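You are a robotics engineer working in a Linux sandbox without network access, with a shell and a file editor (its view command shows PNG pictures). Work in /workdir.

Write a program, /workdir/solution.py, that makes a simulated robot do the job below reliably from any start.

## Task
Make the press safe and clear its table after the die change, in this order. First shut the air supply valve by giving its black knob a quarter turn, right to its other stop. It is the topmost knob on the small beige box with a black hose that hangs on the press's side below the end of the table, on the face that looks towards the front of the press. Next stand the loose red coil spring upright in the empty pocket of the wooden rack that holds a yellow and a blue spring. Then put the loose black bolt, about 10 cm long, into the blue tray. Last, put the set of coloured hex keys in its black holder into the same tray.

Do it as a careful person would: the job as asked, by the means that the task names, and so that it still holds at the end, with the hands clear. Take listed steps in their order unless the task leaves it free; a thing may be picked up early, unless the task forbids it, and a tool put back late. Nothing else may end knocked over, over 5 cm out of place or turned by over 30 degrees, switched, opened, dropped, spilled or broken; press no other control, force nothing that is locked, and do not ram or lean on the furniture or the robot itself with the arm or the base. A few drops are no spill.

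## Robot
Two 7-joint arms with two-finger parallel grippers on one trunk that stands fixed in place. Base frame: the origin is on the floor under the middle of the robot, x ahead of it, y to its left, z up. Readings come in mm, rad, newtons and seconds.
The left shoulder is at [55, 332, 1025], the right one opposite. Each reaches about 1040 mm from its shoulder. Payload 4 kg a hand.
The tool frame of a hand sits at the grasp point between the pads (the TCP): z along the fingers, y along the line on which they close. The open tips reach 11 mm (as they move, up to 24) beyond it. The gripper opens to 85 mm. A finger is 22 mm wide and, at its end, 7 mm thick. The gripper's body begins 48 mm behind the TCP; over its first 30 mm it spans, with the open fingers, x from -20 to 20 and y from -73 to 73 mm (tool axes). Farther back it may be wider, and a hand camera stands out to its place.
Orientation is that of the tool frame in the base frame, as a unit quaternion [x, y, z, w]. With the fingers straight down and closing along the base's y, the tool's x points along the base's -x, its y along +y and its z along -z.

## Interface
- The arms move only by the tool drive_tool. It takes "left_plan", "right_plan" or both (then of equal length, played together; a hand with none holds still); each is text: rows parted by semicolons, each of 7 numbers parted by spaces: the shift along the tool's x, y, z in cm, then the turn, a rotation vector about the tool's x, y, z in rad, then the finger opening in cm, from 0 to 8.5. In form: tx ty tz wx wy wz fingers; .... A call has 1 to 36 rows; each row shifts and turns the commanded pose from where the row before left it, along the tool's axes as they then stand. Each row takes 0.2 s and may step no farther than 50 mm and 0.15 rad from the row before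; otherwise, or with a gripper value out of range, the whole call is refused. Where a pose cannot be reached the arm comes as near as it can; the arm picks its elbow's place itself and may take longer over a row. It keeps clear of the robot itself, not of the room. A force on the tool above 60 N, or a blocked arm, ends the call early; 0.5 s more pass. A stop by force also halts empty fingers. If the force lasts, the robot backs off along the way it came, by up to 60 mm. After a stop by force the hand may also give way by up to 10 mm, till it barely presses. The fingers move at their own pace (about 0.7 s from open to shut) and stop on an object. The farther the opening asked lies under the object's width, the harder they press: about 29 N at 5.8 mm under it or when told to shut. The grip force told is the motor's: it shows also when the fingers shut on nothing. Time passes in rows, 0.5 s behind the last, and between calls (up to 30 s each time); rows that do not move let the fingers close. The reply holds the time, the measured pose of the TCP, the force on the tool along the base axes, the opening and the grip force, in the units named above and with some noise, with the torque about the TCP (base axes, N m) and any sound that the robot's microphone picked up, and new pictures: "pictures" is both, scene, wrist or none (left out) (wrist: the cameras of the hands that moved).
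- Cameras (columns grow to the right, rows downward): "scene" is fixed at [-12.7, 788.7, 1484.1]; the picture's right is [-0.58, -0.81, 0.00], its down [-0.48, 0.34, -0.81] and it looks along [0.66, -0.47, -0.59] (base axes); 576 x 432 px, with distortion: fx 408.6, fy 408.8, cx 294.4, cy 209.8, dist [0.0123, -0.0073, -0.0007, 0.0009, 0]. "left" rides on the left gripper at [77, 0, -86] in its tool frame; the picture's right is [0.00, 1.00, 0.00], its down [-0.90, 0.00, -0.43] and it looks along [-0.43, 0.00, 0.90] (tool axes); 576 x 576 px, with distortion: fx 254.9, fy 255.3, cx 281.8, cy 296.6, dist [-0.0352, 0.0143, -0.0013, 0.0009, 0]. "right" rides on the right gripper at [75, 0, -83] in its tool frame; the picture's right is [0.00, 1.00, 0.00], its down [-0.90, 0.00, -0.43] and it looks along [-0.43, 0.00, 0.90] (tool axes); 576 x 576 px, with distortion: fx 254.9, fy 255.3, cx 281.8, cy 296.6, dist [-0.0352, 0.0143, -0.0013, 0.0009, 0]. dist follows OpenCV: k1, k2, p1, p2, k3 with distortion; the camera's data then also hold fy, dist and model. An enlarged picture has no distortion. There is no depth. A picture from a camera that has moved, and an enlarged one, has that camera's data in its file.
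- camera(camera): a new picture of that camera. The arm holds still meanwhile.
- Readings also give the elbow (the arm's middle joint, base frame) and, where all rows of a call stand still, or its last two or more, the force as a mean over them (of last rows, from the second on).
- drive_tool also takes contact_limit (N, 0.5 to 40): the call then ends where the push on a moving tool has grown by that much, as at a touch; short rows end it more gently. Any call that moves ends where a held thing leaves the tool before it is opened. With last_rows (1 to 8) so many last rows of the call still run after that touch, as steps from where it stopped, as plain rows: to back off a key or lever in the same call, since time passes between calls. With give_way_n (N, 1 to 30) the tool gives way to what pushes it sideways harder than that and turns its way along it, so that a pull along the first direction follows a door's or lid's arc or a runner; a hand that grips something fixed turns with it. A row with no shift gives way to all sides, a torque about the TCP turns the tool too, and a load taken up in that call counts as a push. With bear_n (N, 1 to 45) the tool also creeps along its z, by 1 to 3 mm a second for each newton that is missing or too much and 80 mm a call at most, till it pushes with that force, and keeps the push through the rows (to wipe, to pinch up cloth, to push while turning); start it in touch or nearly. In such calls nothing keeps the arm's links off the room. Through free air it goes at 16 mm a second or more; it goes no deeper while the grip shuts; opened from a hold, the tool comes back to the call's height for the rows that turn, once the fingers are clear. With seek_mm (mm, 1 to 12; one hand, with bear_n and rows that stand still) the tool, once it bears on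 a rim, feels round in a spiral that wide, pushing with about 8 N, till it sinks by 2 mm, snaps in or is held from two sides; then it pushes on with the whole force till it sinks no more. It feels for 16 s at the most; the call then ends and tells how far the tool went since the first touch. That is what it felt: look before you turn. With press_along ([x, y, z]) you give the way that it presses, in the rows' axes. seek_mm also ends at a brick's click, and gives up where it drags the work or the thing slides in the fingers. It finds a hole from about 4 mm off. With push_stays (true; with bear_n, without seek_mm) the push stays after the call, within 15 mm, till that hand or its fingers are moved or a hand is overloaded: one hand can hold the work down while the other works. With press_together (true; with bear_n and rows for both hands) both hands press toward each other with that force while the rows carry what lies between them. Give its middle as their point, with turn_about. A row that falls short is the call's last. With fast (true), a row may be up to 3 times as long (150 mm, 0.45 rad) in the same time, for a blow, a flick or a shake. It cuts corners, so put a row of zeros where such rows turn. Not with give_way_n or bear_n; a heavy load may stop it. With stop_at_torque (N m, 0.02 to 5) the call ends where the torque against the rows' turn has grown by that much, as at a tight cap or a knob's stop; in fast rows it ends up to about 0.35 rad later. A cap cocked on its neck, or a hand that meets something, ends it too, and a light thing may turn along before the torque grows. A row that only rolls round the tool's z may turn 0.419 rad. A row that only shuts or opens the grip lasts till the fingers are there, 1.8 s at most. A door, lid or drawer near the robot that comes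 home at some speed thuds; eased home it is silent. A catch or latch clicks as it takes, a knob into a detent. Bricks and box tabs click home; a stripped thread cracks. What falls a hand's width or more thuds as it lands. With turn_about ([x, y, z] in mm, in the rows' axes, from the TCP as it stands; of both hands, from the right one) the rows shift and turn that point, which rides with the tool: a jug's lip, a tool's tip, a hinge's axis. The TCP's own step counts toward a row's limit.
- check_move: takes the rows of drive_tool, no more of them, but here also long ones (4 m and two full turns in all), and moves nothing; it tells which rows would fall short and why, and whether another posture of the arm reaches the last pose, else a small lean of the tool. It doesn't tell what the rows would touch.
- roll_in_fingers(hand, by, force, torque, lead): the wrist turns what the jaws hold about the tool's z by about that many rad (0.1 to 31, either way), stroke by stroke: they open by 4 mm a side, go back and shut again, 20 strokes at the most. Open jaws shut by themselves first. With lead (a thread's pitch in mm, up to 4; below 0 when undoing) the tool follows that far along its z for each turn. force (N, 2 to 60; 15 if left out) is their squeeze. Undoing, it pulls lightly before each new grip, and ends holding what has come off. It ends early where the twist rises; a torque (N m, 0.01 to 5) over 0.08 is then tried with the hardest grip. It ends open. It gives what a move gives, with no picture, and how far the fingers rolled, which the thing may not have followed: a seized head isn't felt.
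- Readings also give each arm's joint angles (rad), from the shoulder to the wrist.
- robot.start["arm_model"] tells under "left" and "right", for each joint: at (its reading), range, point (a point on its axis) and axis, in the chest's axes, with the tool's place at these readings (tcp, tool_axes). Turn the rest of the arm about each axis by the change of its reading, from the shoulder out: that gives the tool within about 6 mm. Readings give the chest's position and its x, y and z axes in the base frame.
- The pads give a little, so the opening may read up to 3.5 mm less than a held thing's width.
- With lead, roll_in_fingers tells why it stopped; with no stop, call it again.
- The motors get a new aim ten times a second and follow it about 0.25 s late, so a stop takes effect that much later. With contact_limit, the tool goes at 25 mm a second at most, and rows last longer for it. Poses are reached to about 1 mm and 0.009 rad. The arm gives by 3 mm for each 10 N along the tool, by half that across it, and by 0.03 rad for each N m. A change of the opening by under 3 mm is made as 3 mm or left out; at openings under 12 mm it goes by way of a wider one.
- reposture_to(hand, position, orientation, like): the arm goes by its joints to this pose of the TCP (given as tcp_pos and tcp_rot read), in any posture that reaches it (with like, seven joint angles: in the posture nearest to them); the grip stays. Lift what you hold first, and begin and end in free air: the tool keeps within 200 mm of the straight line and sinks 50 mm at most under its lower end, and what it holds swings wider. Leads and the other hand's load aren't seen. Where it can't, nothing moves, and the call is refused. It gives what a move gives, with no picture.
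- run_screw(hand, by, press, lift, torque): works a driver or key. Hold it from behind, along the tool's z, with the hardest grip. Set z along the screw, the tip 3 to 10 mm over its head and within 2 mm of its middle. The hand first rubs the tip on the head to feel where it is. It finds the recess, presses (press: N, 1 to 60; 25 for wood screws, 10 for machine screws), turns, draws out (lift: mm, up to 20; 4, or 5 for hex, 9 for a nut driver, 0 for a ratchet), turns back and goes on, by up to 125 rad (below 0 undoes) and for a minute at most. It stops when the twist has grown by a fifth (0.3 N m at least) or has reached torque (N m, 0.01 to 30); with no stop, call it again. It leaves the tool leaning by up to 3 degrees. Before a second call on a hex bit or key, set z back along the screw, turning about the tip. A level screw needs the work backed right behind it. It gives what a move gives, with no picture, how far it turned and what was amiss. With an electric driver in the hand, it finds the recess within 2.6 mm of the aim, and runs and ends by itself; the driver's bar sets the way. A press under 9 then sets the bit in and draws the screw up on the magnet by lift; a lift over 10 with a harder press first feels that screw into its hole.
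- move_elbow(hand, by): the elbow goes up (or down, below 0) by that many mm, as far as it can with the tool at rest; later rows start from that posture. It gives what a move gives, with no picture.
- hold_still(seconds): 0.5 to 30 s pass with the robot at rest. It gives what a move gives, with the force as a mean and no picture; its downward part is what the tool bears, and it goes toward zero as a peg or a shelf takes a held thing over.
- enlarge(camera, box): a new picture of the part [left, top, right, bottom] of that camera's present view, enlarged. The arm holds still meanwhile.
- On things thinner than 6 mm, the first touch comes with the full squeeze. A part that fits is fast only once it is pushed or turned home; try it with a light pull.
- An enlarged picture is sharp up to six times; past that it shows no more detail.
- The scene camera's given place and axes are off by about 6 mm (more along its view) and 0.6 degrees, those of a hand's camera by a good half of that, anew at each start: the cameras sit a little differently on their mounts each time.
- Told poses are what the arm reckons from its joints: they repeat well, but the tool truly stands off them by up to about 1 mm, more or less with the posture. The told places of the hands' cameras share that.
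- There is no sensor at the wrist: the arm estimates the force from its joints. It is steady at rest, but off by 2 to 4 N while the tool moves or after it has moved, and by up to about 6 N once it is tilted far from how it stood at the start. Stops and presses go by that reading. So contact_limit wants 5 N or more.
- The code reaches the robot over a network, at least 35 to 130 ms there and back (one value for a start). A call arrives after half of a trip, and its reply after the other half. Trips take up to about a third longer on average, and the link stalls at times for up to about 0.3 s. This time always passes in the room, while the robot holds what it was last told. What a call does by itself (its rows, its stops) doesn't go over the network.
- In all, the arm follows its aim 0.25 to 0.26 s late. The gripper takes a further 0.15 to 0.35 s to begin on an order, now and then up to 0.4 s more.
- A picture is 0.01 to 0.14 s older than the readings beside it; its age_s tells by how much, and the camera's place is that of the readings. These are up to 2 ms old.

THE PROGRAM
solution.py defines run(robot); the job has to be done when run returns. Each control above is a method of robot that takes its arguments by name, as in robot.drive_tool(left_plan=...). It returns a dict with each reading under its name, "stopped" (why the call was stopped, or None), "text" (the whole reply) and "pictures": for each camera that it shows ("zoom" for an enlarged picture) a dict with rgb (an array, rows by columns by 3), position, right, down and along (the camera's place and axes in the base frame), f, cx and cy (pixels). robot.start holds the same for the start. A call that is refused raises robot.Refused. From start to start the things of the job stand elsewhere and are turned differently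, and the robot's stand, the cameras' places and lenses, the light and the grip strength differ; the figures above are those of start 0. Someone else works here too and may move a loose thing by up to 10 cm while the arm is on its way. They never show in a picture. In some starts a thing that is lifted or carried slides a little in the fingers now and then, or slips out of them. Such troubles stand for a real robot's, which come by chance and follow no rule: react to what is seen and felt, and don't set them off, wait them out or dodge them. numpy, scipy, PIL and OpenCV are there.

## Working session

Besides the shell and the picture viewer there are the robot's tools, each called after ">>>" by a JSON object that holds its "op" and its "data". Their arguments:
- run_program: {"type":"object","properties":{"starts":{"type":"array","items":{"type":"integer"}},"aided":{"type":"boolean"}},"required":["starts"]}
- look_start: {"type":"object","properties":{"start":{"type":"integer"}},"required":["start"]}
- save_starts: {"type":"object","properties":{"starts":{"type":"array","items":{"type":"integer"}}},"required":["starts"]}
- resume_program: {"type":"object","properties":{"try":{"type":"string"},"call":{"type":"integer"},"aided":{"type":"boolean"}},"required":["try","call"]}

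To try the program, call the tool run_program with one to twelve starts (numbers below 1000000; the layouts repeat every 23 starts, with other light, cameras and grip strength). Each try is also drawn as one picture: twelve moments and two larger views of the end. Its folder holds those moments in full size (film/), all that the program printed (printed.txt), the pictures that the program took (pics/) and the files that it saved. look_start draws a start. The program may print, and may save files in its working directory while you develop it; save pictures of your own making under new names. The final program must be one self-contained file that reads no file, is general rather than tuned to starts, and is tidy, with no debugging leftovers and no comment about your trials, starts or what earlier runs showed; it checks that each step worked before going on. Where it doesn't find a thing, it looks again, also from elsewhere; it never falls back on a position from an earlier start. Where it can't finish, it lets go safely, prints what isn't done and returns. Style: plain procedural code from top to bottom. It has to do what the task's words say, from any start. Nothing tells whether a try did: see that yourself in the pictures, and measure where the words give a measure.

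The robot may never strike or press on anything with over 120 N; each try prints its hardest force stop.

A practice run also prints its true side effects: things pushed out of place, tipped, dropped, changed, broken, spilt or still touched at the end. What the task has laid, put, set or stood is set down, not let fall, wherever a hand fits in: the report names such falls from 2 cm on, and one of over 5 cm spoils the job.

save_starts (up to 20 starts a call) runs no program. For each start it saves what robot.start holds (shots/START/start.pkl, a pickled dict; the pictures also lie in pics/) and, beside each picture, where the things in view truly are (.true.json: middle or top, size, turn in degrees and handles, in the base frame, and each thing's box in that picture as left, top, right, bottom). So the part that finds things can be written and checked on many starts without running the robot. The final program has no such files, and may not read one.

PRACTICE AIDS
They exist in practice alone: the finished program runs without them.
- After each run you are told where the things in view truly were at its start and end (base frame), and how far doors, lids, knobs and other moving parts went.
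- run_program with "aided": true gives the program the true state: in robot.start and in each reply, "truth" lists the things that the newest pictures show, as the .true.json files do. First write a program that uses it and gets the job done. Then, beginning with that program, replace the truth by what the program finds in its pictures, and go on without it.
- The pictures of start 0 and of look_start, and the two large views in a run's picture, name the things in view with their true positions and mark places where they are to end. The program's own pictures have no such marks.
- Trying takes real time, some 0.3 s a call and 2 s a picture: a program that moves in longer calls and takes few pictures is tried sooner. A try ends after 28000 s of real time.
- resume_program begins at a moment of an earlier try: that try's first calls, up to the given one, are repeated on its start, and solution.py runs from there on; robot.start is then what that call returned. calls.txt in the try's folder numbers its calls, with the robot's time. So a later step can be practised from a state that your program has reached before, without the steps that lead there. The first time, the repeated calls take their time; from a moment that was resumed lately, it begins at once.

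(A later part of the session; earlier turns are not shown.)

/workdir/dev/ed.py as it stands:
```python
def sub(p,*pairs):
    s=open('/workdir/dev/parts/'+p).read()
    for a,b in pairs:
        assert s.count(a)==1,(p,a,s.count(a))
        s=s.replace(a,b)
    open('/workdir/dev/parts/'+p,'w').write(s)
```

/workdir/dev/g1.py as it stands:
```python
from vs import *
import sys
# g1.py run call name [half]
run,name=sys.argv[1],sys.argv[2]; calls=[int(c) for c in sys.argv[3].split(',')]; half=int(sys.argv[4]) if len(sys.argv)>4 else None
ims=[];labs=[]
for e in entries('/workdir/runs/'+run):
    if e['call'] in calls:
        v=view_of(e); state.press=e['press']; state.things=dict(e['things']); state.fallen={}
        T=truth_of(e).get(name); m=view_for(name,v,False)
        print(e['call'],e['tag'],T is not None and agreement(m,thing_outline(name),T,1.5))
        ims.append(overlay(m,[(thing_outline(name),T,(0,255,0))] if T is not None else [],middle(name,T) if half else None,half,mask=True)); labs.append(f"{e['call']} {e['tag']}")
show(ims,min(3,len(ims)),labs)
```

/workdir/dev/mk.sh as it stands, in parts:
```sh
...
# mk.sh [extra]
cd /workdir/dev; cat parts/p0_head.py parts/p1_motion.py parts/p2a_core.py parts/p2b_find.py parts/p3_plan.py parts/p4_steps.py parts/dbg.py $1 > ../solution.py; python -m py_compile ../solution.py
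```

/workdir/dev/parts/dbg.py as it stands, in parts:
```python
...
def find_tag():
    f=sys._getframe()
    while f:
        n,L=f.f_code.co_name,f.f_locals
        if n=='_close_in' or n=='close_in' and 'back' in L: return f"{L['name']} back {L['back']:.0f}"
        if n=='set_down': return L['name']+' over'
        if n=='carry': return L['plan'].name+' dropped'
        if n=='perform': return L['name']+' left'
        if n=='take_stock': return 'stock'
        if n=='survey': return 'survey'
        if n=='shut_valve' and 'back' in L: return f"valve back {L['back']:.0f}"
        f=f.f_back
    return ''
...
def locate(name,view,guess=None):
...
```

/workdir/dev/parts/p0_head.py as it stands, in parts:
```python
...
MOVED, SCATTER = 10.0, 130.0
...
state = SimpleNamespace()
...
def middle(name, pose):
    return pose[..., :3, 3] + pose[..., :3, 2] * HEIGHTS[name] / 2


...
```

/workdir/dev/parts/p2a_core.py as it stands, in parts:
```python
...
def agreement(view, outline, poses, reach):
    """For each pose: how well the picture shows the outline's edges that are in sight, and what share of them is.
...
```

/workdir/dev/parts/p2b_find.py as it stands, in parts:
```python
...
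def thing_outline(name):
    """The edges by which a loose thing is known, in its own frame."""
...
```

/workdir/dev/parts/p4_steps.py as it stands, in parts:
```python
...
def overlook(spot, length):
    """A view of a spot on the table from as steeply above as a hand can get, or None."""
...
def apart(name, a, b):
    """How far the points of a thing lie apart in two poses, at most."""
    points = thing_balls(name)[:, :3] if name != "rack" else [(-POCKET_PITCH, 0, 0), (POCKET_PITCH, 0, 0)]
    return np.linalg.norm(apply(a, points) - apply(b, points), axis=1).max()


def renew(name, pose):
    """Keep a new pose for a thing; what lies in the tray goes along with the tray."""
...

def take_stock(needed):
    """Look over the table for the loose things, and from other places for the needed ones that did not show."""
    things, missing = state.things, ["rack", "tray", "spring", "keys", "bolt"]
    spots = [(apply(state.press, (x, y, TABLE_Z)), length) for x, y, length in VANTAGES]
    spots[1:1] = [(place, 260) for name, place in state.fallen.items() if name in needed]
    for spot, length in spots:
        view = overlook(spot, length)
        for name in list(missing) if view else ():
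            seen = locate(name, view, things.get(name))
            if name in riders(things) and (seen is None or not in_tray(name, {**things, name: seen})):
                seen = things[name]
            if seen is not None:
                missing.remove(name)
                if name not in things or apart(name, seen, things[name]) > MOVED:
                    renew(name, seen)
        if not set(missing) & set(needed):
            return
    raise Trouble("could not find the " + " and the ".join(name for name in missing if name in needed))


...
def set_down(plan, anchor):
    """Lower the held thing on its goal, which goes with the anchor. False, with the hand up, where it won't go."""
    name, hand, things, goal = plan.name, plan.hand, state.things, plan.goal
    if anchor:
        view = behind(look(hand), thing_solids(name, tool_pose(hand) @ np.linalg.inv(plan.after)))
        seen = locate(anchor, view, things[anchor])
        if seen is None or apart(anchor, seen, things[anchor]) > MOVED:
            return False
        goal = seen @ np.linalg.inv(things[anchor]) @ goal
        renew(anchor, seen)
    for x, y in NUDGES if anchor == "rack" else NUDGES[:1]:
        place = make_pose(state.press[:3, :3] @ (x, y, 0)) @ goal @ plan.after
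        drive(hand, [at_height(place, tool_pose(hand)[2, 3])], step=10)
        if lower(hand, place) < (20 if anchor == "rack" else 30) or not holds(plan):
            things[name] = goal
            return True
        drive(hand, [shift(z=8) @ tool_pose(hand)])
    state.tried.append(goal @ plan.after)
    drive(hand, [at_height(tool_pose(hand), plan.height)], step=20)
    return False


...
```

```bash
cd /workdir/dev; cat parts/p3_plan.py
```

```text
# ---------------------------------------------------------------- planning a pick and a place

def stands(name, pose):
    """Whether a long thing stands on its end."""
    return abs(pose[2, 0 if name == "keys" else 2]) > 0.8


def footing(name, pose):
    """The level frame under the middle of a thing; x runs along the thing where that lies."""
    balls = thing_balls(name)
    centres = apply(pose, balls[:, :3])
    along = pose[:3, 0 if (name == "keys") != stands(name, pose) else 2]
    floor = max((centres[:, 2] - balls[:, 3]).min(), TABLE_Z)
    return make_pose((*middle(name, pose)[:2], floor), turn("z", np.arctan2(along[1], along[0])))


def plain_rest(name, pose):
    """The pose on a level frame without slots that is most like the way a thing rests now."""
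    poses = [rest.pose for rest in rests(name, USUAL_RESTS[name] + ODD_RESTS[name]) if not rest.favour]
    return max(poses, key=lambda rest: rest[2, :3] @ pose[2, :3])


def grips(name, pose, skew):
    """Ways to take a thing: the tool's poses in the thing's frame before and after the fingers shut, their openings
    at those times, a cost, and a number that is the same for grips that hold the thing alike. The shutting fingers
    may turn a lying thing by up to skew (degrees)."""
    frame, ends, askew = footing(name, pose), (0, np.pi), 0
    axis = middle(name, pose)[2] - frame[2, 3]
    on_edge = name == "keys" and abs(pose[2, 1]) > 0.7
    width = {"spring": 2 * SPRING_RADIUS, "bolt": 2 * BOLT_RADIUS, "keys": KEYS_SIZE[1 + on_edge], "tray": 3.0}[name]
    if name == "tray":
        side, along, tilt, roll = grid(np.arange(4), np.linspace(-1, 1, 15), np.radians(np.arange(-65, 66, 5)), ends)
        run, out = TRAY_SIZE[side % 2] / 2, TRAY_SIZE[1 - side % 2] / 2
        frame, spot = pose, spin("z", side * np.pi / 2) @ shift(along * (run - 26), out - 2, TRAY_SIZE[2] - 6)
        cost, kinds = 0.5 * np.abs(along) + np.abs(tilt), np.arange(len(side))
    elif stands(name, pose):
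        azimuths = np.radians(np.arange(0, 360, 90 if name == "keys" else 10))
        azimuth, tilt, roll = grid(azimuths, np.radians(np.arange(10, 71, 5)), [0])
        spot = spin("z", azimuth) @ shift(z=2 * axis - 20)
        cost, kinds = 0.5 * np.abs(tilt - 0.5), tilt
    else:
        leans = [0] if name == "keys" else np.radians((0, -15, 15, -28, 28))
        skews, tilts = np.radians(np.arange(-skew, skew + 1, 10)), np.radians(np.arange(0, 66, 5))
        end, along, lean, askew, tilt, roll = grid(ends, (-32, -16, 0, 16), leans, skews, tilts, ends)
        lift = np.maximum(4 + 12 * np.cos(tilt) + 11 * np.sin(tilt) - axis, 0) + 0.3 * width * np.abs(lean)
        spot = spin("z", end) @ shift(along, 0, axis) @ spin("x", lean) @ shift(z=lift)
        cost = 4 * askew ** 2 + np.abs(along) / 30 + 0.5 * tilt + 2 * np.abs(lean)
        kinds = np.round(1000 * along + 100 * tilt + 100 * roll + 7 * lean + (name == "bolt") * end, 2)
    spot, pad = np.linalg.inv(pose) @ frame @ spot, shift(z=12 - finger_tip(width))
    return SimpleNamespace(before=spot @ make_pose(rotation=pointing(askew, tilt, roll)) @ pad,
                           after=spot @ make_pose(rotation=pointing(0, tilt, roll)) @ pad,
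                           open=min(width + 28 + (skew > 10) * 22, 85), shut=width, cost=cost, kinds=kinds)


def backed(tools, length):
    """Tool poses on the way back from a grip, which runs between straight up and back along the fingers."""
    return make_pose(unit((0, 0, 1) - tools[..., :3, 2]) * length) @ tools


def tool_cost(hand, tools, widths, solids):
    """How awkward and how tight each tool pose is, with its way in; infinite where it is out of reach or touches."""
    cost = np.full(len(tools), np.inf)
    reach = stretch(hand, tools)
    outward = unit((tools[:, :3, 3] - shoulder(hand)) * (1, 1, 0))
    facing = np.sum(outward * (tools[:, :3, 2] + tools[:, :3, 0]), 1)
    rows = np.flatnonzero((reach < STRETCH) & (reach > 330) & (facing > -0.8) & (tools[:, 2, 2] < -0.2))
    gaps = np.full(len(tools), 20.0)
    for width, back in [(width, 0) for width in widths] + [(widths[0], back) for back in (15, 35, 60, 90)]:
        gaps[rows] = np.minimum(gaps[rows], balls_gap(backed(tools[rows], back), hand_balls(width), solids, 20.0))
        rows = rows[gaps[rows] > 3]
    cost[rows] = (12 / gaps + np.maximum(reach - 690, 0) / 30 + 0.7 * (1.4 - facing))[rows]
    for tried in state.tried:
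        cost += 2 * (np.linalg.norm((tools - tried)[:, :3] * (60, 60, 60, 1), axis=(1, 2)) < 25)
    return cost


def pick_costs(name, hand, ways, things):
    """The cost of each grip on a thing where it is. The shut fingers must miss the table and a bolt's head."""
    picks, parts = things[name] @ ways.before, thing_solids(name, things[name])
    cost = ways.cost + tool_cost(hand, picks, (ways.open,), room_solids((name, "table"), things) + parts)
    rows = np.flatnonzero(np.isfinite(cost))
    missed = [furniture("table")] + (parts[1:] if name == "bolt" else [])
    cost[rows[balls_gap(picks[rows], hand_balls(ways.shut), missed) < 2]] = np.inf
    return cost


def load_balls(name, grip, width):
    """Balls in the tool frame that fill the hand and the thing that it holds."""
    load = thing_balls(name)
    load[:, :3] = apply(np.linalg.inv(grip), load[:, :3])
    return np.vstack([hand_balls(width), load])


def carry_way(hand, balls, pick, place, solids):
    """The lowest clear way for a loaded tool from its pose to above a place, or None."""
    for rise in range(0, 170, 10):
        height = max(pick[2, 3], place[2, 3]) + rise
        way = [pick, at_height(pick, height), at_height(place, height)]
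        if stretch(hand, np.array(way)).max() > STRETCH + 3:
            return None
        if balls_gap(between([way[1], *way[1:]], 12, 0.1), balls, solids, 25.0).min() > 18:
            return way
    return None


def riders(things):
    """The names of the things that lie in the tray."""
    return [name for name in ("bolt", "keys") if name in things and "tray" in things and in_tray(name, things)]


def plan_move(name, goals, goal_cost, things, skew=0):
    """The best way to take a thing from where it is to one of the goal poses, or None."""
    if not len(goals):
        return None
    ways, best = grips(name, things[name], skew), None
    picks, solids = things[name] @ ways.before, room_solids((name,), things)
    others = room_solids((name, "table", *(riders(things) if name == "tray" else ())), things)
    for hand in HANDS:
        cost = pick_costs(name, hand, ways, things) + 0.3 * (hand != state.busy)
        if name == "tray":
            cost[stretch(hand, goals[:, None] @ ways.after).min(0) > STRETCH] = np.inf
        order = np.argsort(cost)[:np.isfinite(cost).sum()]
        for index in order[np.sort(np.unique(ways.kinds[order], return_index=True)[1])][:40]:
            if best and cost[index] + goal_cost.min() + 0.6 > best.cost:
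                break
            places = goals @ ways.after[index]
            total = cost[index] + goal_cost + tool_cost(hand, places, (ways.shut + RELEASE, ways.shut), others)
            for choice in np.argsort(total)[:3]:
                if total[choice] >= (best.cost - 0.1 if best else np.inf):
                    break
                pick, place, load = picks[index], places[choice], load_balls(name, ways.after[index], ways.shut)
                way = [pick] if name == "tray" else carry_way(hand, load, pick, place, solids)
                if way is None:
                    continue
                joints = best_posture(hand, [backed(pick, HOVER), *way, place, backed(place, 90)], solids)
                if joints is not None:
                    best = SimpleNamespace(name=name, hand=hand, before=ways.before[index], after=ways.after[index],
                                           open=ways.open, shut=ways.shut, goal=goals[choice], height=way[-1][2, 3],
                                           joints=joints, cost=total[choice])
                    break
    return best


def pocket(things):
    """The frame on the floor of the rack's free pocket."""
    return things["rack"] @ shift(-POCKET_PITCH, 0, POCKET_FLOOR)


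def pocket_goals(things):
    """The poses in which the spring stands in the free pocket, on either end, and their costs."""
    goals = pocket(things) @ spin("z", np.radians(np.arange(0, 360, 5)))
    goals = np.concatenate([goals, goals @ shift(z=SPRING_LENGTH) @ spin("x", np.pi)])
    return goals, np.zeros(len(goals))


def tray_goals(name, things):
    """Poses in which a thing rests on the tray's floor, clear of its walls and of what is in it, and their costs."""
    x, y, yaw = grid(np.arange(-48, 49, 12), np.arange(-75, 76, 15), np.radians(np.arange(0, 360, 10)))
    goals = things["tray"] @ shift(x, y, TRAY_FLOOR) @ spin("z", yaw) @ plain_rest(name, things[name])
    solids = thing_solids("tray", things["tray"])[:4]
    solids += [solid for other in riders(things) if other != name for solid in thing_solids(other, things[other])]
    gaps = balls_gap(goals, thing_balls(name), solids, 25.0)
    cost = 20 / np.maximum(gaps, 1)
    if name == "bolt":
        cost += (75 - np.abs(y)) / 10 + (48 - np.abs(x)) / 60
    return goals[gaps > 7], cost[gaps > 7]


def tray_pulls(things):
    """The states of the table after the tray is drawn towards the robot by more and more."""
    tray = things["tray"]
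    room = apply(np.linalg.inv(state.press), tray[:3, 3])[0] - FURNITURE["table"][0] - 100
    straighten = np.clip(wrap(np.pi / 2 - heading(tray), np.pi), -0.5, 0.5)
    pulls = np.arange(room % 55 + 55, room + 1, 55)
    for pull, (side, angle) in product(pulls, ((0, 0), (-0.25, 0), (-0.15, straighten))):
        move = make_pose(state.press[:3, :3] @ (-pull, side * pull, 0)) @ tray @ spin("z", angle) @ np.linalg.inv(tray)
        yield {name: move @ pose if name in ("tray", *riders(things)) else pose for name, pose in things.items()}


def staging_goals(name, things):
    """Free places on the table, clear of its slots and of the tray's way, where a hand can take a thing steeply."""
    x, y, yaw = grid(np.arange(90, 340, 25), np.arange(-220, -70, 25), np.radians(np.arange(0, 360, 15)))
    frames = state.press @ shift(x, y, TABLE_Z) @ spin("z", yaw)
    goals = frames @ plain_rest(name, things[name])
    solids = room_solids((name, "table"), things)
    solids += [solid for pulled in list(tray_pulls(things))[::2] for solid in thing_solids("tray", pulled["tray"])]
    slots = [box(state.press, (x - 5, x + 5, -640, 200, 800, 1000)) for x in (15, *SLOTS)]
    gaps = balls_gap(goals, thing_balls(name), solids + slots, 50.0)
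    moved = np.linalg.norm(goals - things[name], axis=(1, 2)) > 30
    cost = np.min([tool_cost(hand, frames @ make_pose((0, 0, 30), pointing(end, tilt)), (64,), solids) + 3 * tilt
                   for hand, end, tilt in product(HANDS, (0, np.pi), (0.25, 0.45, 0.6))], 0) + 20 / np.maximum(gaps, 1)
    good = (gaps > 12) & moved & np.isfinite(cost)
    return goals[good], cost[good]


def plan_tray_pull(name, things):
    """A move of the tray towards the robot after which a hand can set a thing down in it, or None."""
    solids = room_solids(("tray", "table", *riders(things)), things)
    for pulled in tray_pulls(things):
        if balls_gap(between([things["tray"], pulled["tray"]], 20, 1), thing_balls("tray"), solids)[1:].min() < 4:
            continue
        onward = plan_move(name, *tray_goals(name, pulled), pulled, 10)
        plan = onward and onward.cost < state.tolerated and plan_move("tray", pulled["tray"][None], np.zeros(1), things)
        if plan:
            return plan
    return None


def drag_touches(name, pose, solids):
    """Ways to put the fingertips on top of a lying thing, shut or spread along it: hand, opening, poses and costs."""
    frame = footing(name, pose)
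    half = {"spring": SPRING_RADIUS, "bolt": BOLT_RADIUS, "keys": KEYS_SIZE[2] / 2}[name]
    top = at_height(frame, middle(name, pose)[2] + half)
    for width, alongs, azimuths in ((0, (-30, 0, 30), np.arange(0, 360, 15)), (SPREAD, (0,), (90, 270))):
        along, azimuth, tilt = grid(alongs, np.radians(azimuths), np.radians(np.arange(20, 73, 4)))
        tools = top @ shift(along) @ make_pose(rotation=pointing(azimuth, tilt)) @ shift(11, 0, -finger_tip(width))
        for hand in HANDS:
            looking = tool_cost(hand, backed(tools, NEAR), (SPREAD,), solids) / 10
            yield hand, width, tools, tool_cost(hand, tools, (width,), solids) + looking + tilt + np.abs(along) / 30


def drag_tracks(name, things, solids):
    """Clear tracks for a lying thing that keep it out of the slots: its moves along each, its turn, and a cost that
    tells how hard it is to take at the end."""
    pose, frame = things[name], footing(name, things[name])
    ways, start, share = grips(name, pose, 30), np.linalg.inv(state.press) @ frame, np.linspace(0, 1, 8)
    for back, side, angle in product((0, 35, 70, 105), (-50, 0, 50, 100, 150), np.radians((0, -20, 20, -40, 40))):
        track, length = shift(-back * share, side * share) @ start @ spin("z", angle * share), np.hypot(back, side)
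        astride = np.abs(track[:, 0, 3, None] - SLOTS).min(1) < SLOT_WIDTH - 50 * np.abs(track[:, 0, 0])
        moves = state.press @ track @ np.linalg.inv(frame)
        if length < 30 + 55 * abs(angle) or astride[1:].any() or track[-1, 0, 3] < 90:
            continue
        if np.all(balls_gap(moves[1:] @ pose, thing_balls(name), solids) >= np.minimum(2 * np.arange(1, 8), 6)):
            cost = min(pick_costs(name, hand, ways, {**things, name: moves[-1] @ pose}).min() for hand in HANDS)
            remote = 12 + np.hypot(*(track[-1, :2, 3] - (270, -130))) / 20
            yield moves, angle, min(cost, remote) + length / 150 + abs(angle)


def plan_drag(name, things):
    """A slide of a lying thing under lightly pressing fingertips to where a hand can take it, or None.
    It takes two spread tips to turn the thing on the way."""
    pose, solids = things[name], room_solids((name, "table"), things)
    if stands(name, pose):
        return None
    touches, best, least = list(drag_touches(name, pose, solids)), None, np.inf
    for (moves, angle, later), (hand, width, tools, cost) in product(drag_tracks(name, things, solids), touches):
        rows = np.flatnonzero(later + cost < least)
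        if (angle and not width) or not len(rows):
            continue
        underway = np.max([tool_cost(hand, move @ tools[rows], (width,), solids) for move in moves[[2, 4, 7]]], 0)
        total = later + cost[rows] + underway
        if total.min() < least:
            way = moves @ tools[rows[np.argmin(total)]]
            joints = best_posture(hand, [backed(way[0], HOVER), *way, backed(way[-1], 90)], solids)
            if joints is not None:
                least = total.min()
                best = SimpleNamespace(name=name, hand=hand, before=np.linalg.inv(pose) @ way[0], after=None,
                                       open=SPREAD, shut=width, goal=moves[-1] @ pose, joints=joints, cost=least)
    return best


def in_tray(name, things):
    """Whether the middle of a thing lies within the tray's walls and below its rim."""
    place = apply(np.linalg.inv(things["tray"]), middle(name, things[name]))
    return bool(np.all(np.abs(place) < TRAY_SIZE / (2, 2, 1) - (12, 12, 0)))


def in_pocket(things):
    """Whether the spring stands upright on the floor of the free pocket."""
    place = apply(np.linalg.inv(pocket(things)), middle("spring", things["spring"]))
    return bool(abs(things["spring"][2, 2]) > 0.98 and np.all(np.abs(place - (0, 0, SPRING_LENGTH / 2)) < 12))


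def plan_staging(name, things):
    """A move or a drag that leaves a thing where it is easier to take, or None."""
    goals = staging_goals(name, things)
    return plan_move(name, *goals, things, 10) or plan_move(name, *goals, things, 30) or plan_drag(name, things)


def plan_spring(things):
    """A move of the spring into its pocket; where it leans or is hard to take, first one to a better place."""
    leans = 0.1 < abs(things["spring"][2, 2]) < 0.98
    direct = None if leans else plan_move("spring", *pocket_goals(things), things)
    return direct or plan_staging("spring", things)


def plan_into_tray(name, things):
    """The next move that gets a thing into the tray, or nearer to that, or None."""
    direct = plan_move(name, *tray_goals(name, things), things, 10)
    if direct and direct.cost < state.tolerated:
        return direct
    return plan_tray_pull(name, things) or plan_staging(name, things) or direct


def plan_tray_back(things):
    """A move of the tray to where it stood, or as near to that as a hand gets it."""
    goals = between([things["tray"], state.tray_home], 5, 0.05)[::-1][:5]
    return plan_move("tray", goals, np.arange(len(goals)) * 1.0, things)


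def knob_grip(knob, angle, lean):
    """The tool's pose with the pads on the sides of the knob's blade. The lean tells how far the fingers point along
    x and z, which keeps the hand off the press's bed, and which way round the hand is."""
    z = unit(np.array([lean[0], -1, lean[1]]))
    y = unit(np.cross(z, lean[2] * np.array([-np.sin(angle), 0, np.cos(angle)])))
    return knob @ make_pose((0, 25, 0), np.column_stack([np.cross(y, z), y, z])) @ shift(z=8 - finger_tip(12))


def plan_valve(knob):
    """The hand, its lean and its first posture with which the knob is turned with the most room."""
    most, best = 0, None
    for hand, *lean in product(HANDS, (0.2, 0.25, 0.3, 0.35), (0, -0.1, -0.2), (1, -1)):
        grip = knob_grip(knob, KNOB_OPEN, lean)
        poses = [grip @ shift(z=-HOVER), grip, grip @ spin("z", -1.0), grip @ spin("z", -1.8)]
        room = min(balls_gap(between(poses, 20, 0.1), hand_balls(35), room_solids(("valve box",))).min(), 20)
        joints = best_posture(hand, poses, room_solids()) if room > max(most, 5) else None
        if joints is not None:
            links = arm_gap(hand, follow(hand, joints, poses)[0][0], room_solids()).min()
            score = min(room, links / 2) - 10 * np.hypot(*lean[:2])
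            if score > most:
                most, best = score, (hand, lean, joints)
    if best is None:
        raise Trouble("the valve is out of reach")
    return best
```

```bash
cd /workdir/dev; python g1.py 033_start1009 tray 82,92 ; cat parts/p2a_core.py
```

```text
82 bolt over [0.53 0.71]
92 stock [0.47 0.53]
# ---------------------------------------------------------------- outlines

def oblong(x, y, corner=0.0):
    """The corners of a rectangle with these half sizes, anticlockwise; rounded ones are given by three points."""
    angles = np.radians([a + 90 * k for k in range(4) for a in ((0, 45, 90) if corner else (45,))])
    signs = np.repeat([(1, 1), (-1, 1), (-1, -1), (1, -1)], 3 if corner else 1, 0)
    return signs * (x - corner, y - corner) + corner * turn("z", angles)[:, :2, 0]


def circle(radius):
    return radius * turn("z", np.arange(12) * np.pi / 6)[:, :2, 0]


def raised(ring, z):
    return np.column_stack([ring, np.full(len(ring), z)])


def edges(starts, ends, left, right, layer, weight, spacing):
    """Rows of samples along edges: place, stride, the normals of the faces to the left and right, layer and weight."""
    rows = []
    for a, b, first, second in zip(starts, ends, *np.broadcast_arrays(left, right, starts)[:2]):
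        count = max(1, round(np.linalg.norm(b - a) / spacing))
        rows += [np.r_[a + (b - a) * (k + 0.5) / count, (b - a) / count, first, second, LAYERS.index(layer), weight]
                 for k in range(count)]
    return np.array(rows)


def patch(ring, z, layer, weight=1.0, spacing=12.0):
    """The outline of a level patch that is stronger in a layer than its surroundings (weaker, for a weight below 0)."""
    corners = raised(ring, z)
    return edges(corners, np.roll(corners, -1, 0), (0, 0, 1), (0, 0, 0), layer, weight, spacing)


def prism(ring, z0, z1, layer, weight=1.0, spacing=12.0, top=None):
    """The outline of an upright body, from whichever side it is seen."""
    low, high = raised(ring, z0), raised(ring if top is None else top, z1)
    next_low, next_high = np.roll(low, -1, 0), np.roll(high, -1, 0)
    sides = np.cross(next_low - low, high - low)
    return np.vstack([edges(high, next_high, (0, 0, 1), sides, layer, weight, spacing),
                      edges(next_low, low, (0, 0, -1), sides, layer, weight, spacing),
                      edges(next_low, next_high, sides, np.roll(sides, -1, 0), layer, weight, spacing)])


def bar(ring, z0, z1, layer):
    """The outline of a bar along x that is packed between others, so that only its top and its ends show."""
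    low, high, ends = raised(ring, z0), raised(ring, z1), np.outer((0, -1, 0, 1), (1, 0, 0))
    return np.vstack([edges(high, np.roll(high, -1, 0), (0, 0, 1), ends, layer, 1, 6),
                      edges(low[[2, 0]], low[[1, 3]], (0, 0, 0), ends[1::2], layer, 1, 6)])


def placed(pose, outline):
    vectors = outline[:, 3:12].reshape(-1, 3) @ pose[:3, :3].T
    return np.hstack([apply(pose, outline[:, :3]), vectors.reshape(-1, 9), outline[:, 12:]])


# ---------------------------------------------------------------- pictures

def colour_layers(rgb):
    """How light, and how much of each telling colour, every pixel is."""
    logs = np.log(cv2.GaussianBlur(rgb.astype(np.float32), (0, 0), 0.6) + 6)
    a, b = logs[..., 0] - logs[..., 1], logs[..., 2] - logs[..., 1]
    red, blue = np.clip([(a + b / 2 - 0.2) / 0.5, (b - a - 0.4) / 0.55], 0, 1)
    warm, yellow = np.clip([(a - b + 0.1) / 0.5, (-b - 1.5 * a - 0.2) / 0.3], 0, 1)
    light = 1.5 * logs.mean(2)
    steel = light + 3 * np.clip(b - a, -0.1, 0.4)
    return np.array([light, light, steel, red, blue, warm * (1 - red), yellow], np.float32)


def roughness(light, plain):
    """How many sharp edges there are round each pixel, within the part of a picture that should be plain."""
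    slope = np.hypot(*np.gradient(light))
    grain = np.median(slope[plain]) if plain.any() else 0
    return cv2.GaussianBlur(np.clip((slope - 2.5 * grain) / 0.12, 0, 1) * plain, (0, 0), 1.0).astype(np.float32)


def project(view, points):
    """The pixels and the depths of points in the camera's frame."""
    depth = np.maximum(points[..., 2], 1)
    return points[..., :2] / depth[..., None] * view.focal + view.centre, depth


def rays(view, pixels):
    """The points at unit depth in the camera's frame that show at these pixels."""
    return np.concatenate([(pixels - view.centre) / view.focal, np.ones(pixels.shape[:-1] + (1,))], -1)


def make_view(hand, picture):
    """A picture with its camera, its layers, and for each pixel the depth up to which the sight is clear."""
    focal = np.array([picture["f"], picture.get("fy", picture["f"])])
    centre = np.array([picture["cx"], picture["cy"]])
    lens = np.vstack([np.column_stack([np.diag(focal), centre]), (0, 0, 1)])
    rgb = cv2.undistort(picture["rgb"], lens, np.array(picture.get("dist", np.zeros(5)), float))
    axes = np.transpose([picture[axis] for axis in ("right", "down", "along")])
    camera = make_pose(picture["position"], axes) @ state.mount[hand]
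    view = SimpleNamespace(hand=hand, tool=tool_pose(hand), camera=camera, focal=focal, centre=centre, rgb=rgb,
                           layers=colour_layers(rgb), clear=np.full(rgb.shape[:2], 1e5, np.float32), benefit=0.12)
    balls = hand_balls(opening(hand))
    surface = unit(np.array([corner for corner in product((-1, 0, 1), repeat=3) if any(corner)]))
    for *place, radius in balls[(balls[:, 0] < 30) & (balls[:, 2] > -100)]:
        pixels, _ = project(view, apply(np.linalg.inv(camera) @ view.tool, place + radius * surface))
        cv2.fillConvexPoly(view.clear, cv2.convexHull(pixels.clip(-3000, 3000).astype(np.int32)), 0)
    return view


def look(hand):
    return make_view(hand, call("camera", camera=hand)["pictures"][hand])


def behind(view, solids):
    """The view with what lies behind these solids marked as hidden."""
    rows, columns = view.clear.shape
    sight = rays(view, np.dstack(np.meshgrid(np.arange(1, columns, 3), np.arange(1, rows, 3))))
    clear = view.clear.copy()
    for pose, half, _ in solids:
        eye = np.linalg.inv(pose) @ view.camera
        crossings = (np.stack([-half, half]) - eye[:3, 3])[:, None, None] / (sight @ eye[:3, :3].T + 1e-9)
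        enter, leave = crossings.min(0).max(-1), crossings.max(0).min(-1)
        depth = np.where((enter < leave) & (enter > 0), enter + 4, 1e5).astype(np.float32)
        clear = np.minimum(clear, cv2.resize(depth, (columns, rows), interpolation=cv2.INTER_NEAREST))
    return SimpleNamespace(**{**vars(view), "clear": clear})


def covered(view, solids):
    """The pixels at which one of these solids is in sight."""
    return behind(view, solids).clear < view.clear


def agreement(view, outline, poses, reach):
    """For each pose: how well the picture shows the outline's edges that are in sight, and what share of them is.
    The two sides of an edge are compared at reach (mm) from it."""
    seen = np.linalg.inv(view.camera) @ poses.reshape(-1, 4, 4)
    rows, columns = view.clear.shape
    blur = 0.5 * reach * view.focal[0] / np.median(np.linalg.norm(seen[:, :3, 3], axis=1))
    layers = np.vstack([cv2.GaussianBlur(layer, (0, 0), blur) if blur > 0.7 else layer for layer in view.layers])
    point, stride, left, right, layer, weight = np.split(outline, (3, 6, 9, 12, 13), 1)
    results = []
    for part in np.array_split(seen, 1 + len(seen) * len(outline) // 400000):
        eye = np.linalg.inv(part)[:, :3, 3]
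        side = 1 * (eye @ left.T > np.sum(left * point, 1)) - (eye @ right.T > np.sum(right * point, 1))
        pixel, depth = project(view, apply(part, point))
        along = project(view, apply(part, point + stride / 10))[0] - pixel
        length = np.hypot(along[..., 0], along[..., 1]) + 1e-9
        step = along[..., ::-1] * (1, -1) * (np.maximum(reach * view.focal[0] / depth, 1.2) / length)[..., None]
        probes = np.clip([pixel + step, pixel - step], 0, (columns - 1, rows - 1)) + layer * (0, rows)
        inner, outer = (cv2.remap(layers, probe, None, cv2.INTER_LINEAR) for probe in probes.astype(np.float32))
        contrast = (inner - outer) * side * np.sign(weight.T)
        contrast = np.where(layer.T == LAYERS.index("either"), np.abs(contrast), contrast)
        visible = cv2.remap(view.clear, pixel.astype(np.float32), None, cv2.INTER_NEAREST) > depth
        share = np.abs(side * weight.T) * length * depth
        share *= visible / (share.sum(1, keepdims=True) + 1e-9)
        quality = np.sum(share * contrast / (np.abs(contrast) + FAINT), 1) / (share.sum(1) + 1e-9)
        results.append([quality, share.sum(1)])
    return np.hstack(results).reshape(2, *poses.shape[:-2])


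def merit(views, outline, poses, reach):
    """One figure for the agreement in all views, in which hidden edges get some benefit of the doubt."""
    results = [(*agreement(view, outline, poses, reach), view.benefit) for view in views]
    return np.mean([quality * share + benefit * (1 - share) for quality, share, benefit in results], 0)


def fit(views, outline, poses, freedom, reach, finest=0.8):
    """The pose, at or near one of those given, in which the outline agrees best with the views. Freedom tells how
    far it may shift along and turn about its own axes, for each mm of the search."""
    scores, kept = merit(views, outline[::1 + len(outline) // 70], poses, reach), []
    while len(kept) < 10 and np.isfinite(scores.max()):
        kept.append(poses[np.argmax(scores)])
        scores[np.linalg.norm((poses - kept[-1])[:, :3] * (40, 40, 40, 1), axis=(1, 2)) < 2.5 * reach] = -np.inf
    poses = np.array(kept)
    while reach > finest / 5:
        steps = state.random.normal(size=(len(poses), 40 + 200 // len(poses), 6)) * freedom * 0.6 * reach
        steps[:, 0] = 0
        trials = poses[:, None] @ make_pose(steps[..., :3]) @ twist(steps[..., 3:])
        scores = merit(views, outline, trials, max(reach, finest))
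        order = np.argsort(-scores.max(1))[:10 if reach > 3 * finest else 3 if reach > finest else 1]
        poses, reach = trials[order, scores[order].argmax(1)], 0.72 * reach
    return poses[0]


def place_error(view):
    """How the camera is shifted on its mount, going by the four holes in the knuckles of the open fingers."""
    holes = np.vstack([patch(circle(1.05) + (side * y, z), 0, "light", -1)
                       for side in (1, -1) for y, z in KNUCKLE_HOLES])
    plate = view.tool @ make_pose(KNUCKLE_PLATE, [(0, 0, 1), (1, 0, 0), (0, 1, 0)])
    view = SimpleNamespace(**{**vars(view), "clear": np.full_like(view.clear, 1e5), "benefit": 0.4})
    found = fit([view], holes, plate @ shift(*grid(*[np.arange(-12, 12.1, 0.8)] * 3)), (1, 1, 1, 0, 0, 0), 1.0, 0.3)
    return make_pose((plate - found)[:3, 3] @ view.camera[:3, :3] * (agreement(view, holes, found, 0.4)[0] > 0.4))


def aim_error(views):
    """How the camera is turned on its mount, from views between which it only turned about itself."""
    sift, pairs = cv2.SIFT_create(contrastThreshold=0.01), []
    marks, looks = zip(*[sift.detectAndCompute(view.rgb, np.uint8(ndimage.minimum_filter(view.clear, 15) > 0))
                         for view in views])
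    for a, b in combinations(range(len(views)), 2):
        pixels = [(marks[a][best.queryIdx].pt, marks[b][best.trainIdx].pt)
                  for best, second in cv2.BFMatcher().knnMatch(looks[a], looks[b], k=2)
                  if best.distance < 0.75 * second.distance]
        points = 900 * unit(rays(views[a], np.reshape(pixels, (-1, 2, 2))))
        pairs.append((views[a].camera, points[:, 0], views[b].camera, points[:, 1]))
    knuckles = make_pose(apply(np.linalg.inv(views[0].camera) @ views[0].tool, KNUCKLE_PLATE))

    def error(vector):
        return knuckles @ twist(vector) @ np.linalg.inv(knuckles)

    def misses(vector):
        gaps = [apply(a @ error(vector), p) - apply(b @ error(vector), q) for a, p, b, q in pairs]
        return np.r_[100 * vector, np.concatenate(gaps).ravel()]

    return error(optimize.least_squares(misses, np.zeros(3), loss="cauchy", f_scale=2, x_scale=0.01).x)


def glance(view, vector):
    """A new view, with the camera turned about itself from the given one."""
    drive(view.hand, [view.camera @ twist(vector) @ np.linalg.inv(view.camera) @ view.tool])
    return look(view.hand)


def calibrate(hand):
    """Find how a hand's camera sits on its mount. Gives the two sideways views that were taken for that."""
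    first = look(hand)
    state.mount[hand] = place_error(first)
    first.camera = first.camera @ state.mount[hand]
    views = [glance(first, (0, pan, 0.4)) for pan in (0.3, -0.3)]
    error = aim_error([first, *views])
    state.mount[hand] = state.mount[hand] @ error
    for view in views:
        view.camera = view.camera @ error
    return views
```

View /workdir/dev/t.png

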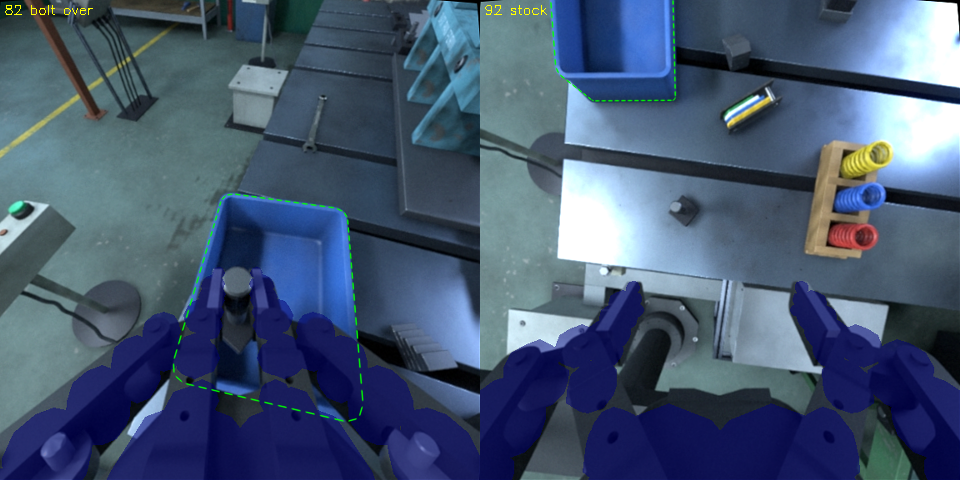

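```bash
cd /workdir/dev; cp -r parts parts_v4; cat ed.py; python - <<'EOF'
from ed import sub
sub('parts/p4_steps.py',
('''def take_stock(needed):
''','''def sight(name, view):
    """A thing's pose, or None. One that turns up in a new place, cut off by the picture, is looked at from nearer."""
    known = state.things.get(name)
    seen = locate(name, view, known)
    if seen is None or (known is not None and apart(name, seen, known) <= MOVED):
        return seen
    _, share = agreement(view, thing_outline(name), seen, 1.5)
    nearer = overlook(middle(name, seen), 430) if share < 0.9 else None
    again = nearer and locate(name, nearer, seen if known is None else known)
    return seen if again is None else again


def take_stock(needed):
'''),
('''            seen = locate(name, view, things.get(name))
            if name in riders''','''            seen = sight(name, view)
            if name in riders'''),
('''        seen = locate(anchor, view, things[anchor])
        if seen is None or apart(anchor, seen, things[anchor]) > MOVED:
            return False
        goal = seen @ np.linalg.inv(things[anchor]) @ goal
        renew(anchor, seen)
''','''        planned, seen = things[anchor], locate(anchor, view, things[anchor])
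        if seen is not None:
            renew(anchor, seen)
        if seen is None or apart(anchor, seen, planned) > MOVED:
            return False
        goal = seen @ np.linalg.inv(planned) @ goal
'''))
EOF
./mk.sh; cat parts/p1_motion.py
```

```text
def sub(p,*pairs):
    s=open('/workdir/dev/parts/'+p).read()
    for a,b in pairs:
        assert s.count(a)==1,(p,a,s.count(a))
        s=s.replace(a,b)
    open('/workdir/dev/parts/'+p,'w').write(s)
# ---------------------------------------------------------------- the arms' kinematics

def forward(hand, joints):
    """The tool poses, and the joints' points and axes, for rows of joint angles."""
    model = state.robot.start["arm_model"][hand]
    joints = np.atleast_2d(joints)
    frame = np.broadcast_to(state.chest, (len(joints), 4, 4))
    points, axes = [], []
    for point, axis, change in zip(np.array(model["point"]), unit(np.array(model["axis"])), (joints - model["at"]).T):
        points.append(frame[:, :3, :3] @ point + frame[:, :3, 3])
        axes.append(frame[:, :3, :3] @ axis)
        rotation = Rotation.from_rotvec(change[:, None] * axis).as_matrix()
        frame = frame @ make_pose(point - rotation @ point, rotation)
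    tool = make_pose(model["tcp"], Rotation.from_matrix(np.transpose(model["tool_axes"])).as_matrix())
    return frame @ tool, np.stack(points, 1), np.stack(axes, 1)


def joint_range(hand):
    return np.array(state.robot.start["arm_model"][hand]["range"]).T


def shoulder(hand):
    points = state.robot.start["arm_model"][hand]["point"]
    return apply(state.chest, [points[0][0], points[0][1], points[1][2]])


def stretch(hand, poses):
    """How far the wrist is from the shoulder."""
    return np.linalg.norm(poses[..., :3, 3] - WRIST_TO_TCP * poses[..., :3, 2] - shoulder(hand), axis=-1)


def converge(hand, joints, pose):
    """Move rows of joint angles to a pose by the least change. Gives the angles and what is left of the error."""
    low, high = joint_range(hand)
    for _ in range(12):
        tool, points, axes = forward(hand, joints)
        angle = Rotation.from_matrix(pose[:3, :3] @ np.swapaxes(tool[:, :3, :3], 1, 2)).as_rotvec()
        error = np.hstack([pose[:3, 3] - tool[:, :3, 3], 300 * angle])
        if np.abs(error).max() < 0.3:
            break
        slope = np.concatenate([np.cross(axes, tool[:, None, :3, 3] - points), 300 * axes], 2)
        damped = np.swapaxes(slope, 1, 2) @ slope + 50 * np.eye(6)
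        change = (slope @ np.linalg.solve(damped, error[..., None]))[..., 0]
        joints = np.clip(joints + change / np.maximum(1, np.abs(change).max(1, keepdims=True) / 0.3), low, high)
    return joints, np.linalg.norm(error, axis=1)


def postures(hand, pose):
    """Joint angles that reach a pose, for several swings of the elbow and both bends of the wrist."""
    reach = pose[:3, 3] - WRIST_TO_TCP * pose[:3, 2] - shoulder(hand)
    length, side = np.linalg.norm(reach), 1 if hand == "left" else -1
    if not 260 < length < UPPER_ARM + FOREARM - 2:
        return np.zeros((0, 7))
    along = reach / length
    across = unit(np.cross(along, (0, 0, 1)))
    bend = np.arccos((UPPER_ARM ** 2 + length ** 2 - FOREARM ** 2) / (2 * UPPER_ARM * length))
    found = []
    for swing in (0, -0.35, 0.35, -0.7, 0.7):
        outward = np.cos(swing) * np.cross(across, along) + np.sin(swing) * across
        upper = np.cos(bend) * along + np.sin(bend) * outward
        fore = unit(reach - UPPER_ARM * upper)
        hinge = unit(np.cross(upper, fore))
        a = np.column_stack([np.cross(hinge, upper), hinge, upper])
        b = np.column_stack([np.cross(hinge, fore), hinge, fore]).T @ pose[:3, :3] * (-1, -1, 1)
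        for lean, flip in product((1, -1), repeat=2):
            angles = [[np.arctan2(s * m[1, 2], s * m[0, 2]), s * np.arccos(np.clip(m[2, 2], -1, 1)),
                       np.arctan2(s * m[2, 1], -s * m[2, 0])] for m, s in ((a, lean), (b, flip))]
            found.append(np.r_[angles[0], np.arccos(upper @ fore), angles[1]] * (-side, 1, side, 1, side, 1, side))
    low, high = joint_range(hand)
    found = np.array([q for q in found if np.all((q > low) & (q < high)) and abs(q[0]) < 2.2]).reshape(-1, 7)
    if not len(found):
        return found
    found, error = converge(hand, found, pose)
    return found[error < 1]


def follow(hand, joints, poses):
    """The joint angles on the straight way through the poses for each first posture, and the worst miss of each."""
    tracks, misses = [np.atleast_2d(joints)], 0
    for pose in between(poses, 40, 0.15):
        joints, error = converge(hand, tracks[-1], pose)
        tracks.append(joints)
        misses = np.maximum(misses, error)
    return np.stack(tracks, 1), misses


def arm_balls(points):
    """The centres and radii of balls that fill the links, given the joints' points."""
    upper = np.linspace(points[:, 1], points[:, 3], 7, axis=1)[:, 2:]
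    fore = np.linspace(points[:, 3], points[:, 5], 6, axis=1)[:, 1:]
    wrist = (0.7 * points[:, 5] + 0.3 * points[:, 6])[:, None]
    return np.concatenate([upper, fore, wrist], 1), np.array([55, 55, 55, 58, 66, 58, 50, 50, 50, 56, 48.0])


def other_hand(hand):
    return HANDS[1 - HANDS.index(hand)]


def other_arm(hand):
    """The solids of the other arm as it stands."""
    other = other_hand(hand)
    tool, points, _ = forward(other, joints_of(other))
    centres, radii = arm_balls(points)
    solids = [post(make_pose(centre), radius, -radius, radius) for centre, radius in zip(centres[0], radii)]
    return solids + [box(tool[0], (-60, 100, -76, 76, -260, 25)), post(make_pose(shoulder(other)), 65, -290, 65)]


def arm_gap(hand, joints, solids, balls=None):
    """The least gap to the solids for rows of joint angles: of the links, and of balls that ride with the tool."""
    tool, points, _ = forward(hand, joints)
    gaps = clearance(*arm_balls(points), solids)
    return gaps if balls is None else np.minimum(gaps, balls_gap(tool, balls, solids))


def best_posture(hand, poses, solids, joints=None):
    """A posture for the first pose from which the arm can follow them all with its links clear, or None."""
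    joints = postures(hand, poses[0]) if joints is None else np.atleast_2d(joints)
    if not len(joints):
        return None
    tracks, misses = follow(hand, joints, poses)
    low, high = joint_range(hand)
    spare = np.minimum(tracks - low, high - tracks).min((1, 2))
    gaps = arm_gap(hand, tracks.reshape(-1, 7), solids).reshape(len(joints), -1).min(1)
    cost = (0.3 * np.linalg.norm(joints - joints_of(hand), axis=1) + np.abs(np.diff(tracks, axis=1)).max(2).sum(1)
            + 0.5 * np.abs(joints[:, 2]) - 6 * np.minimum(spare, 0.3) - gaps / 25)
    cost[(misses > 2) | (gaps < 12) | (spare < 0.03)] = np.inf
    return joints[np.argmin(cost)] if np.isfinite(cost.min()) else None


def route(hand, goal, solids, balls):
    """Joint angles that lead from the present posture to the goal, bent round the solids, or None."""
    start, (low, high) = joints_of(hand), joint_range(hand)
    wanted = min(45, arm_gap(hand, [start, goal], solids, balls).min() - 3)
    best, shares = np.linspace(start, goal, 4), np.linspace(0, 1, 9)[1:, None]
    for spread in (0, 0.2, 0.5, 0.4, 0.3, 0.2, 0.6, 0.4, 0.3, 0.2, 0.1, 0.8, 0.5, 0.3, 0.2, 0.1):
        trials = np.repeat(best[None], 40 if spread else 1, 0)
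        bends = state.random.normal(size=(len(trials) - 1, 1, 7))
        bends = bends + 0.6 * state.random.normal(size=(len(trials) - 1, 2, 7))
        trials[1:, 1:3] = np.clip(trials[1:, 1:3] + spread * bends, low + 0.05, high - 0.05)
        steps = np.diff(trials, axis=1)
        samples = trials[:, :-1, None] + shares * steps[:, :, None]
        gaps = arm_gap(hand, samples.reshape(-1, 7), solids, balls).reshape(len(trials), -1)
        lack = np.maximum(wanted - gaps, 0)
        choice = np.argmin(lack.sum(1) + 10 * np.linalg.norm(steps, axis=2).sum(1))
        best = trials[choice]
        if not lack[choice].any():
            break
    if lack[choice].max() > wanted / 2 and lack[choice].max() > 2:
        return None
    return best if spread else best[[0, -1]]


# ---------------------------------------------------------------- moving

def call(control, **arguments):
    """Use a control of the robot and keep its readings."""
    reply = getattr(state.robot, control)(**arguments)
    state.reading.update({key: value for key, value in reply.items() if key.startswith(HANDS)})
    return reply


def tool_pose(hand):
    return make_pose(state.reading[hand + "_tcp_pos"], Rotation.from_quat(state.reading[hand + "_tcp_rot"]).as_matrix())


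def joints_of(hand):
    return np.array(state.reading[hand + "_joint angles"], float)


def opening(hand):
    return state.reading[hand + "_width"]


def drive(hand, poses, width=None, step=40.0, swing=0.12, **options):
    """Move the tool straight through the poses, by so much a row. Gives the reason for an early stop, or None."""
    if width is not None:
        state.width[hand] = float(np.clip(width, 0, 85))
    way = np.concatenate([[tool_pose(hand)], between([tool_pose(hand), *poses], step, swing)])
    moves = np.linalg.inv(way[:-1]) @ way[1:]
    rows = np.column_stack([moves[:, :3, 3] / 10, Rotation.from_matrix(moves[:, :3, :3]).as_rotvec(),
                            np.full(len(moves), state.width[hand] / 10)])
    for first in range(0, len(rows), 36):
        plan = "; ".join(" ".join(f"{value:.4f}" for value in row) for row in rows[first:first + 36])
        reply = call("drive_tool", **{hand + "_plan": plan}, **options)
        if reply["stopped"]:
            return reply["stopped"]
    return None


def set_fingers(hand, width):
    """Open or shut the fingers where the hand stands. Gives the opening that they come to."""
    drive(hand, [tool_pose(hand)], width)
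    return opening(hand)


def travel(hand, goal, balls=None):
    """Take the arm through free air to a posture."""
    balls = hand_balls(opening(hand)) if balls is None else balls
    for _ in range(4):
        way = route(hand, goal, room_solids() + other_arm(hand), balls)
        if way is None:
            continue
        hops = [q for a, b in zip(way[:-1], way[1:])
                for q in np.linspace(a, b, 2 + int(np.abs((b - a) * (1.5, 1.5, 1, 1, 1, 1, 0.5)).max() / 0.9))[1:]]
        try:
            for joints, pose in zip(hops, forward(hand, hops)[0]):
                if call("reposture_to", hand=hand, position=pose[:3, 3].tolist(), like=joints.tolist(),
                        orientation=Rotation.from_matrix(pose[:3, :3]).as_quat().tolist())["stopped"]:
                    raise Trouble(f"the {hand} arm was stopped on its way")
            return
        except state.robot.Refused:
            continue
    raise Trouble(f"the {hand} arm found no clear way")


def park(hand):
    if np.abs(joints_of(hand) - LOOKOUT).max() > 0.1:
        travel(hand, LOOKOUT)


def bring(hand, joints, width):
    """Park the other hand, set this one's fingers and take it to a posture."""
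    park(other_hand(hand))
    state.busy = hand
    if abs(opening(hand) - width) > 2:
        set_fingers(hand, width)
    travel(hand, joints)


def begin(robot):
    """Set up what the program keeps track of."""
    start = robot.start
    state.robot, state.random = robot, np.random.default_rng(0)
    state.reading = {key: value for key, value in start.items() if key.startswith(HANDS)}
    state.chest = make_pose(start["chest position"], np.transpose(start["chest axes"]))
    state.width = {hand: min(opening(hand), 85.0) for hand in HANDS}
    state.mount = {hand: np.eye(4) for hand in HANDS}
    state.busy = None         # the hand that is at work
    state.press = None        # the press frame
    state.things = {}         # the poses of the things on the table
    state.fallen = {}         # where things were let go or lost, till they are seen upright again
    state.tray_home = None    # the tray's pose before it was drawn nearer
    state.tried = []          # tool poses that are better not used again in this step
    state.tolerated = EASY    # the cost up to which a move is made without an easier way being sought



Traceback (most recent call last):
  File "<stdin>", line 2, in <module>
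  File "/workdir/dev/ed.py", line 2, in sub
    s=open('/workdir/dev/parts/'+p).read()
      ~~~~^^^^^^^^^^^^^^^^^^^^^^^^^
FileNotFoundError: [Errno 2] No such file or directory: '/workdir/dev/parts/parts/p4_steps.py'
```

```bash
cd /workdir/dev; python - <<'EOF'
from ed import sub
sub('p4_steps.py',
('''def take_stock(needed):
''','''def sight(name, view):
    """A thing's pose, or None. One that turns up in a new place, cut off by the picture, is looked at once more."""
    known = state.things.get(name)
    seen = locate(name, view, known)
    if seen is None or (known is not None and apart(name, seen, known) <= MOVED):
        return seen
    _, share = agreement(view, thing_outline(name), seen, 1.5)
    better = overlook(middle(name, seen), 430) if share < 0.9 else None
    again = better and locate(name, better, seen if known is None else known)
    return seen if again is None else again


def take_stock(needed):
'''),
('''            seen = locate(name, view, things.get(name))
            if name in riders''','''            seen = sight(name, view)
            if name in riders'''),
('''        seen = locate(anchor, view, things[anchor])
        if seen is None or apart(anchor, seen, things[anchor]) > MOVED:
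            return False
        goal = seen @ np.linalg.inv(things[anchor]) @ goal
        renew(anchor, seen)
''','''        planned, seen = things[anchor], locate(anchor, view, things[anchor])
        if seen is not None:
            renew(anchor, seen)
        if seen is None or apart(anchor, seen, planned) > MOVED:
            return False
        goal = seen @ np.linalg.inv(planned) @ goal
'''))
sub('dbg.py',("        if n=='take_stock': return 'stock'\n","        if n=='sight': return 'again'\n        if n=='take_stock': return 'stock'\n"))
EOF
./mk.sh; grep -n "locate tray" ../runs/0{27,29,31,33}_*/debug.txt | grep BAD | grep -v 1009 | cut -c1-200 | head
```

```text
(no output)
```

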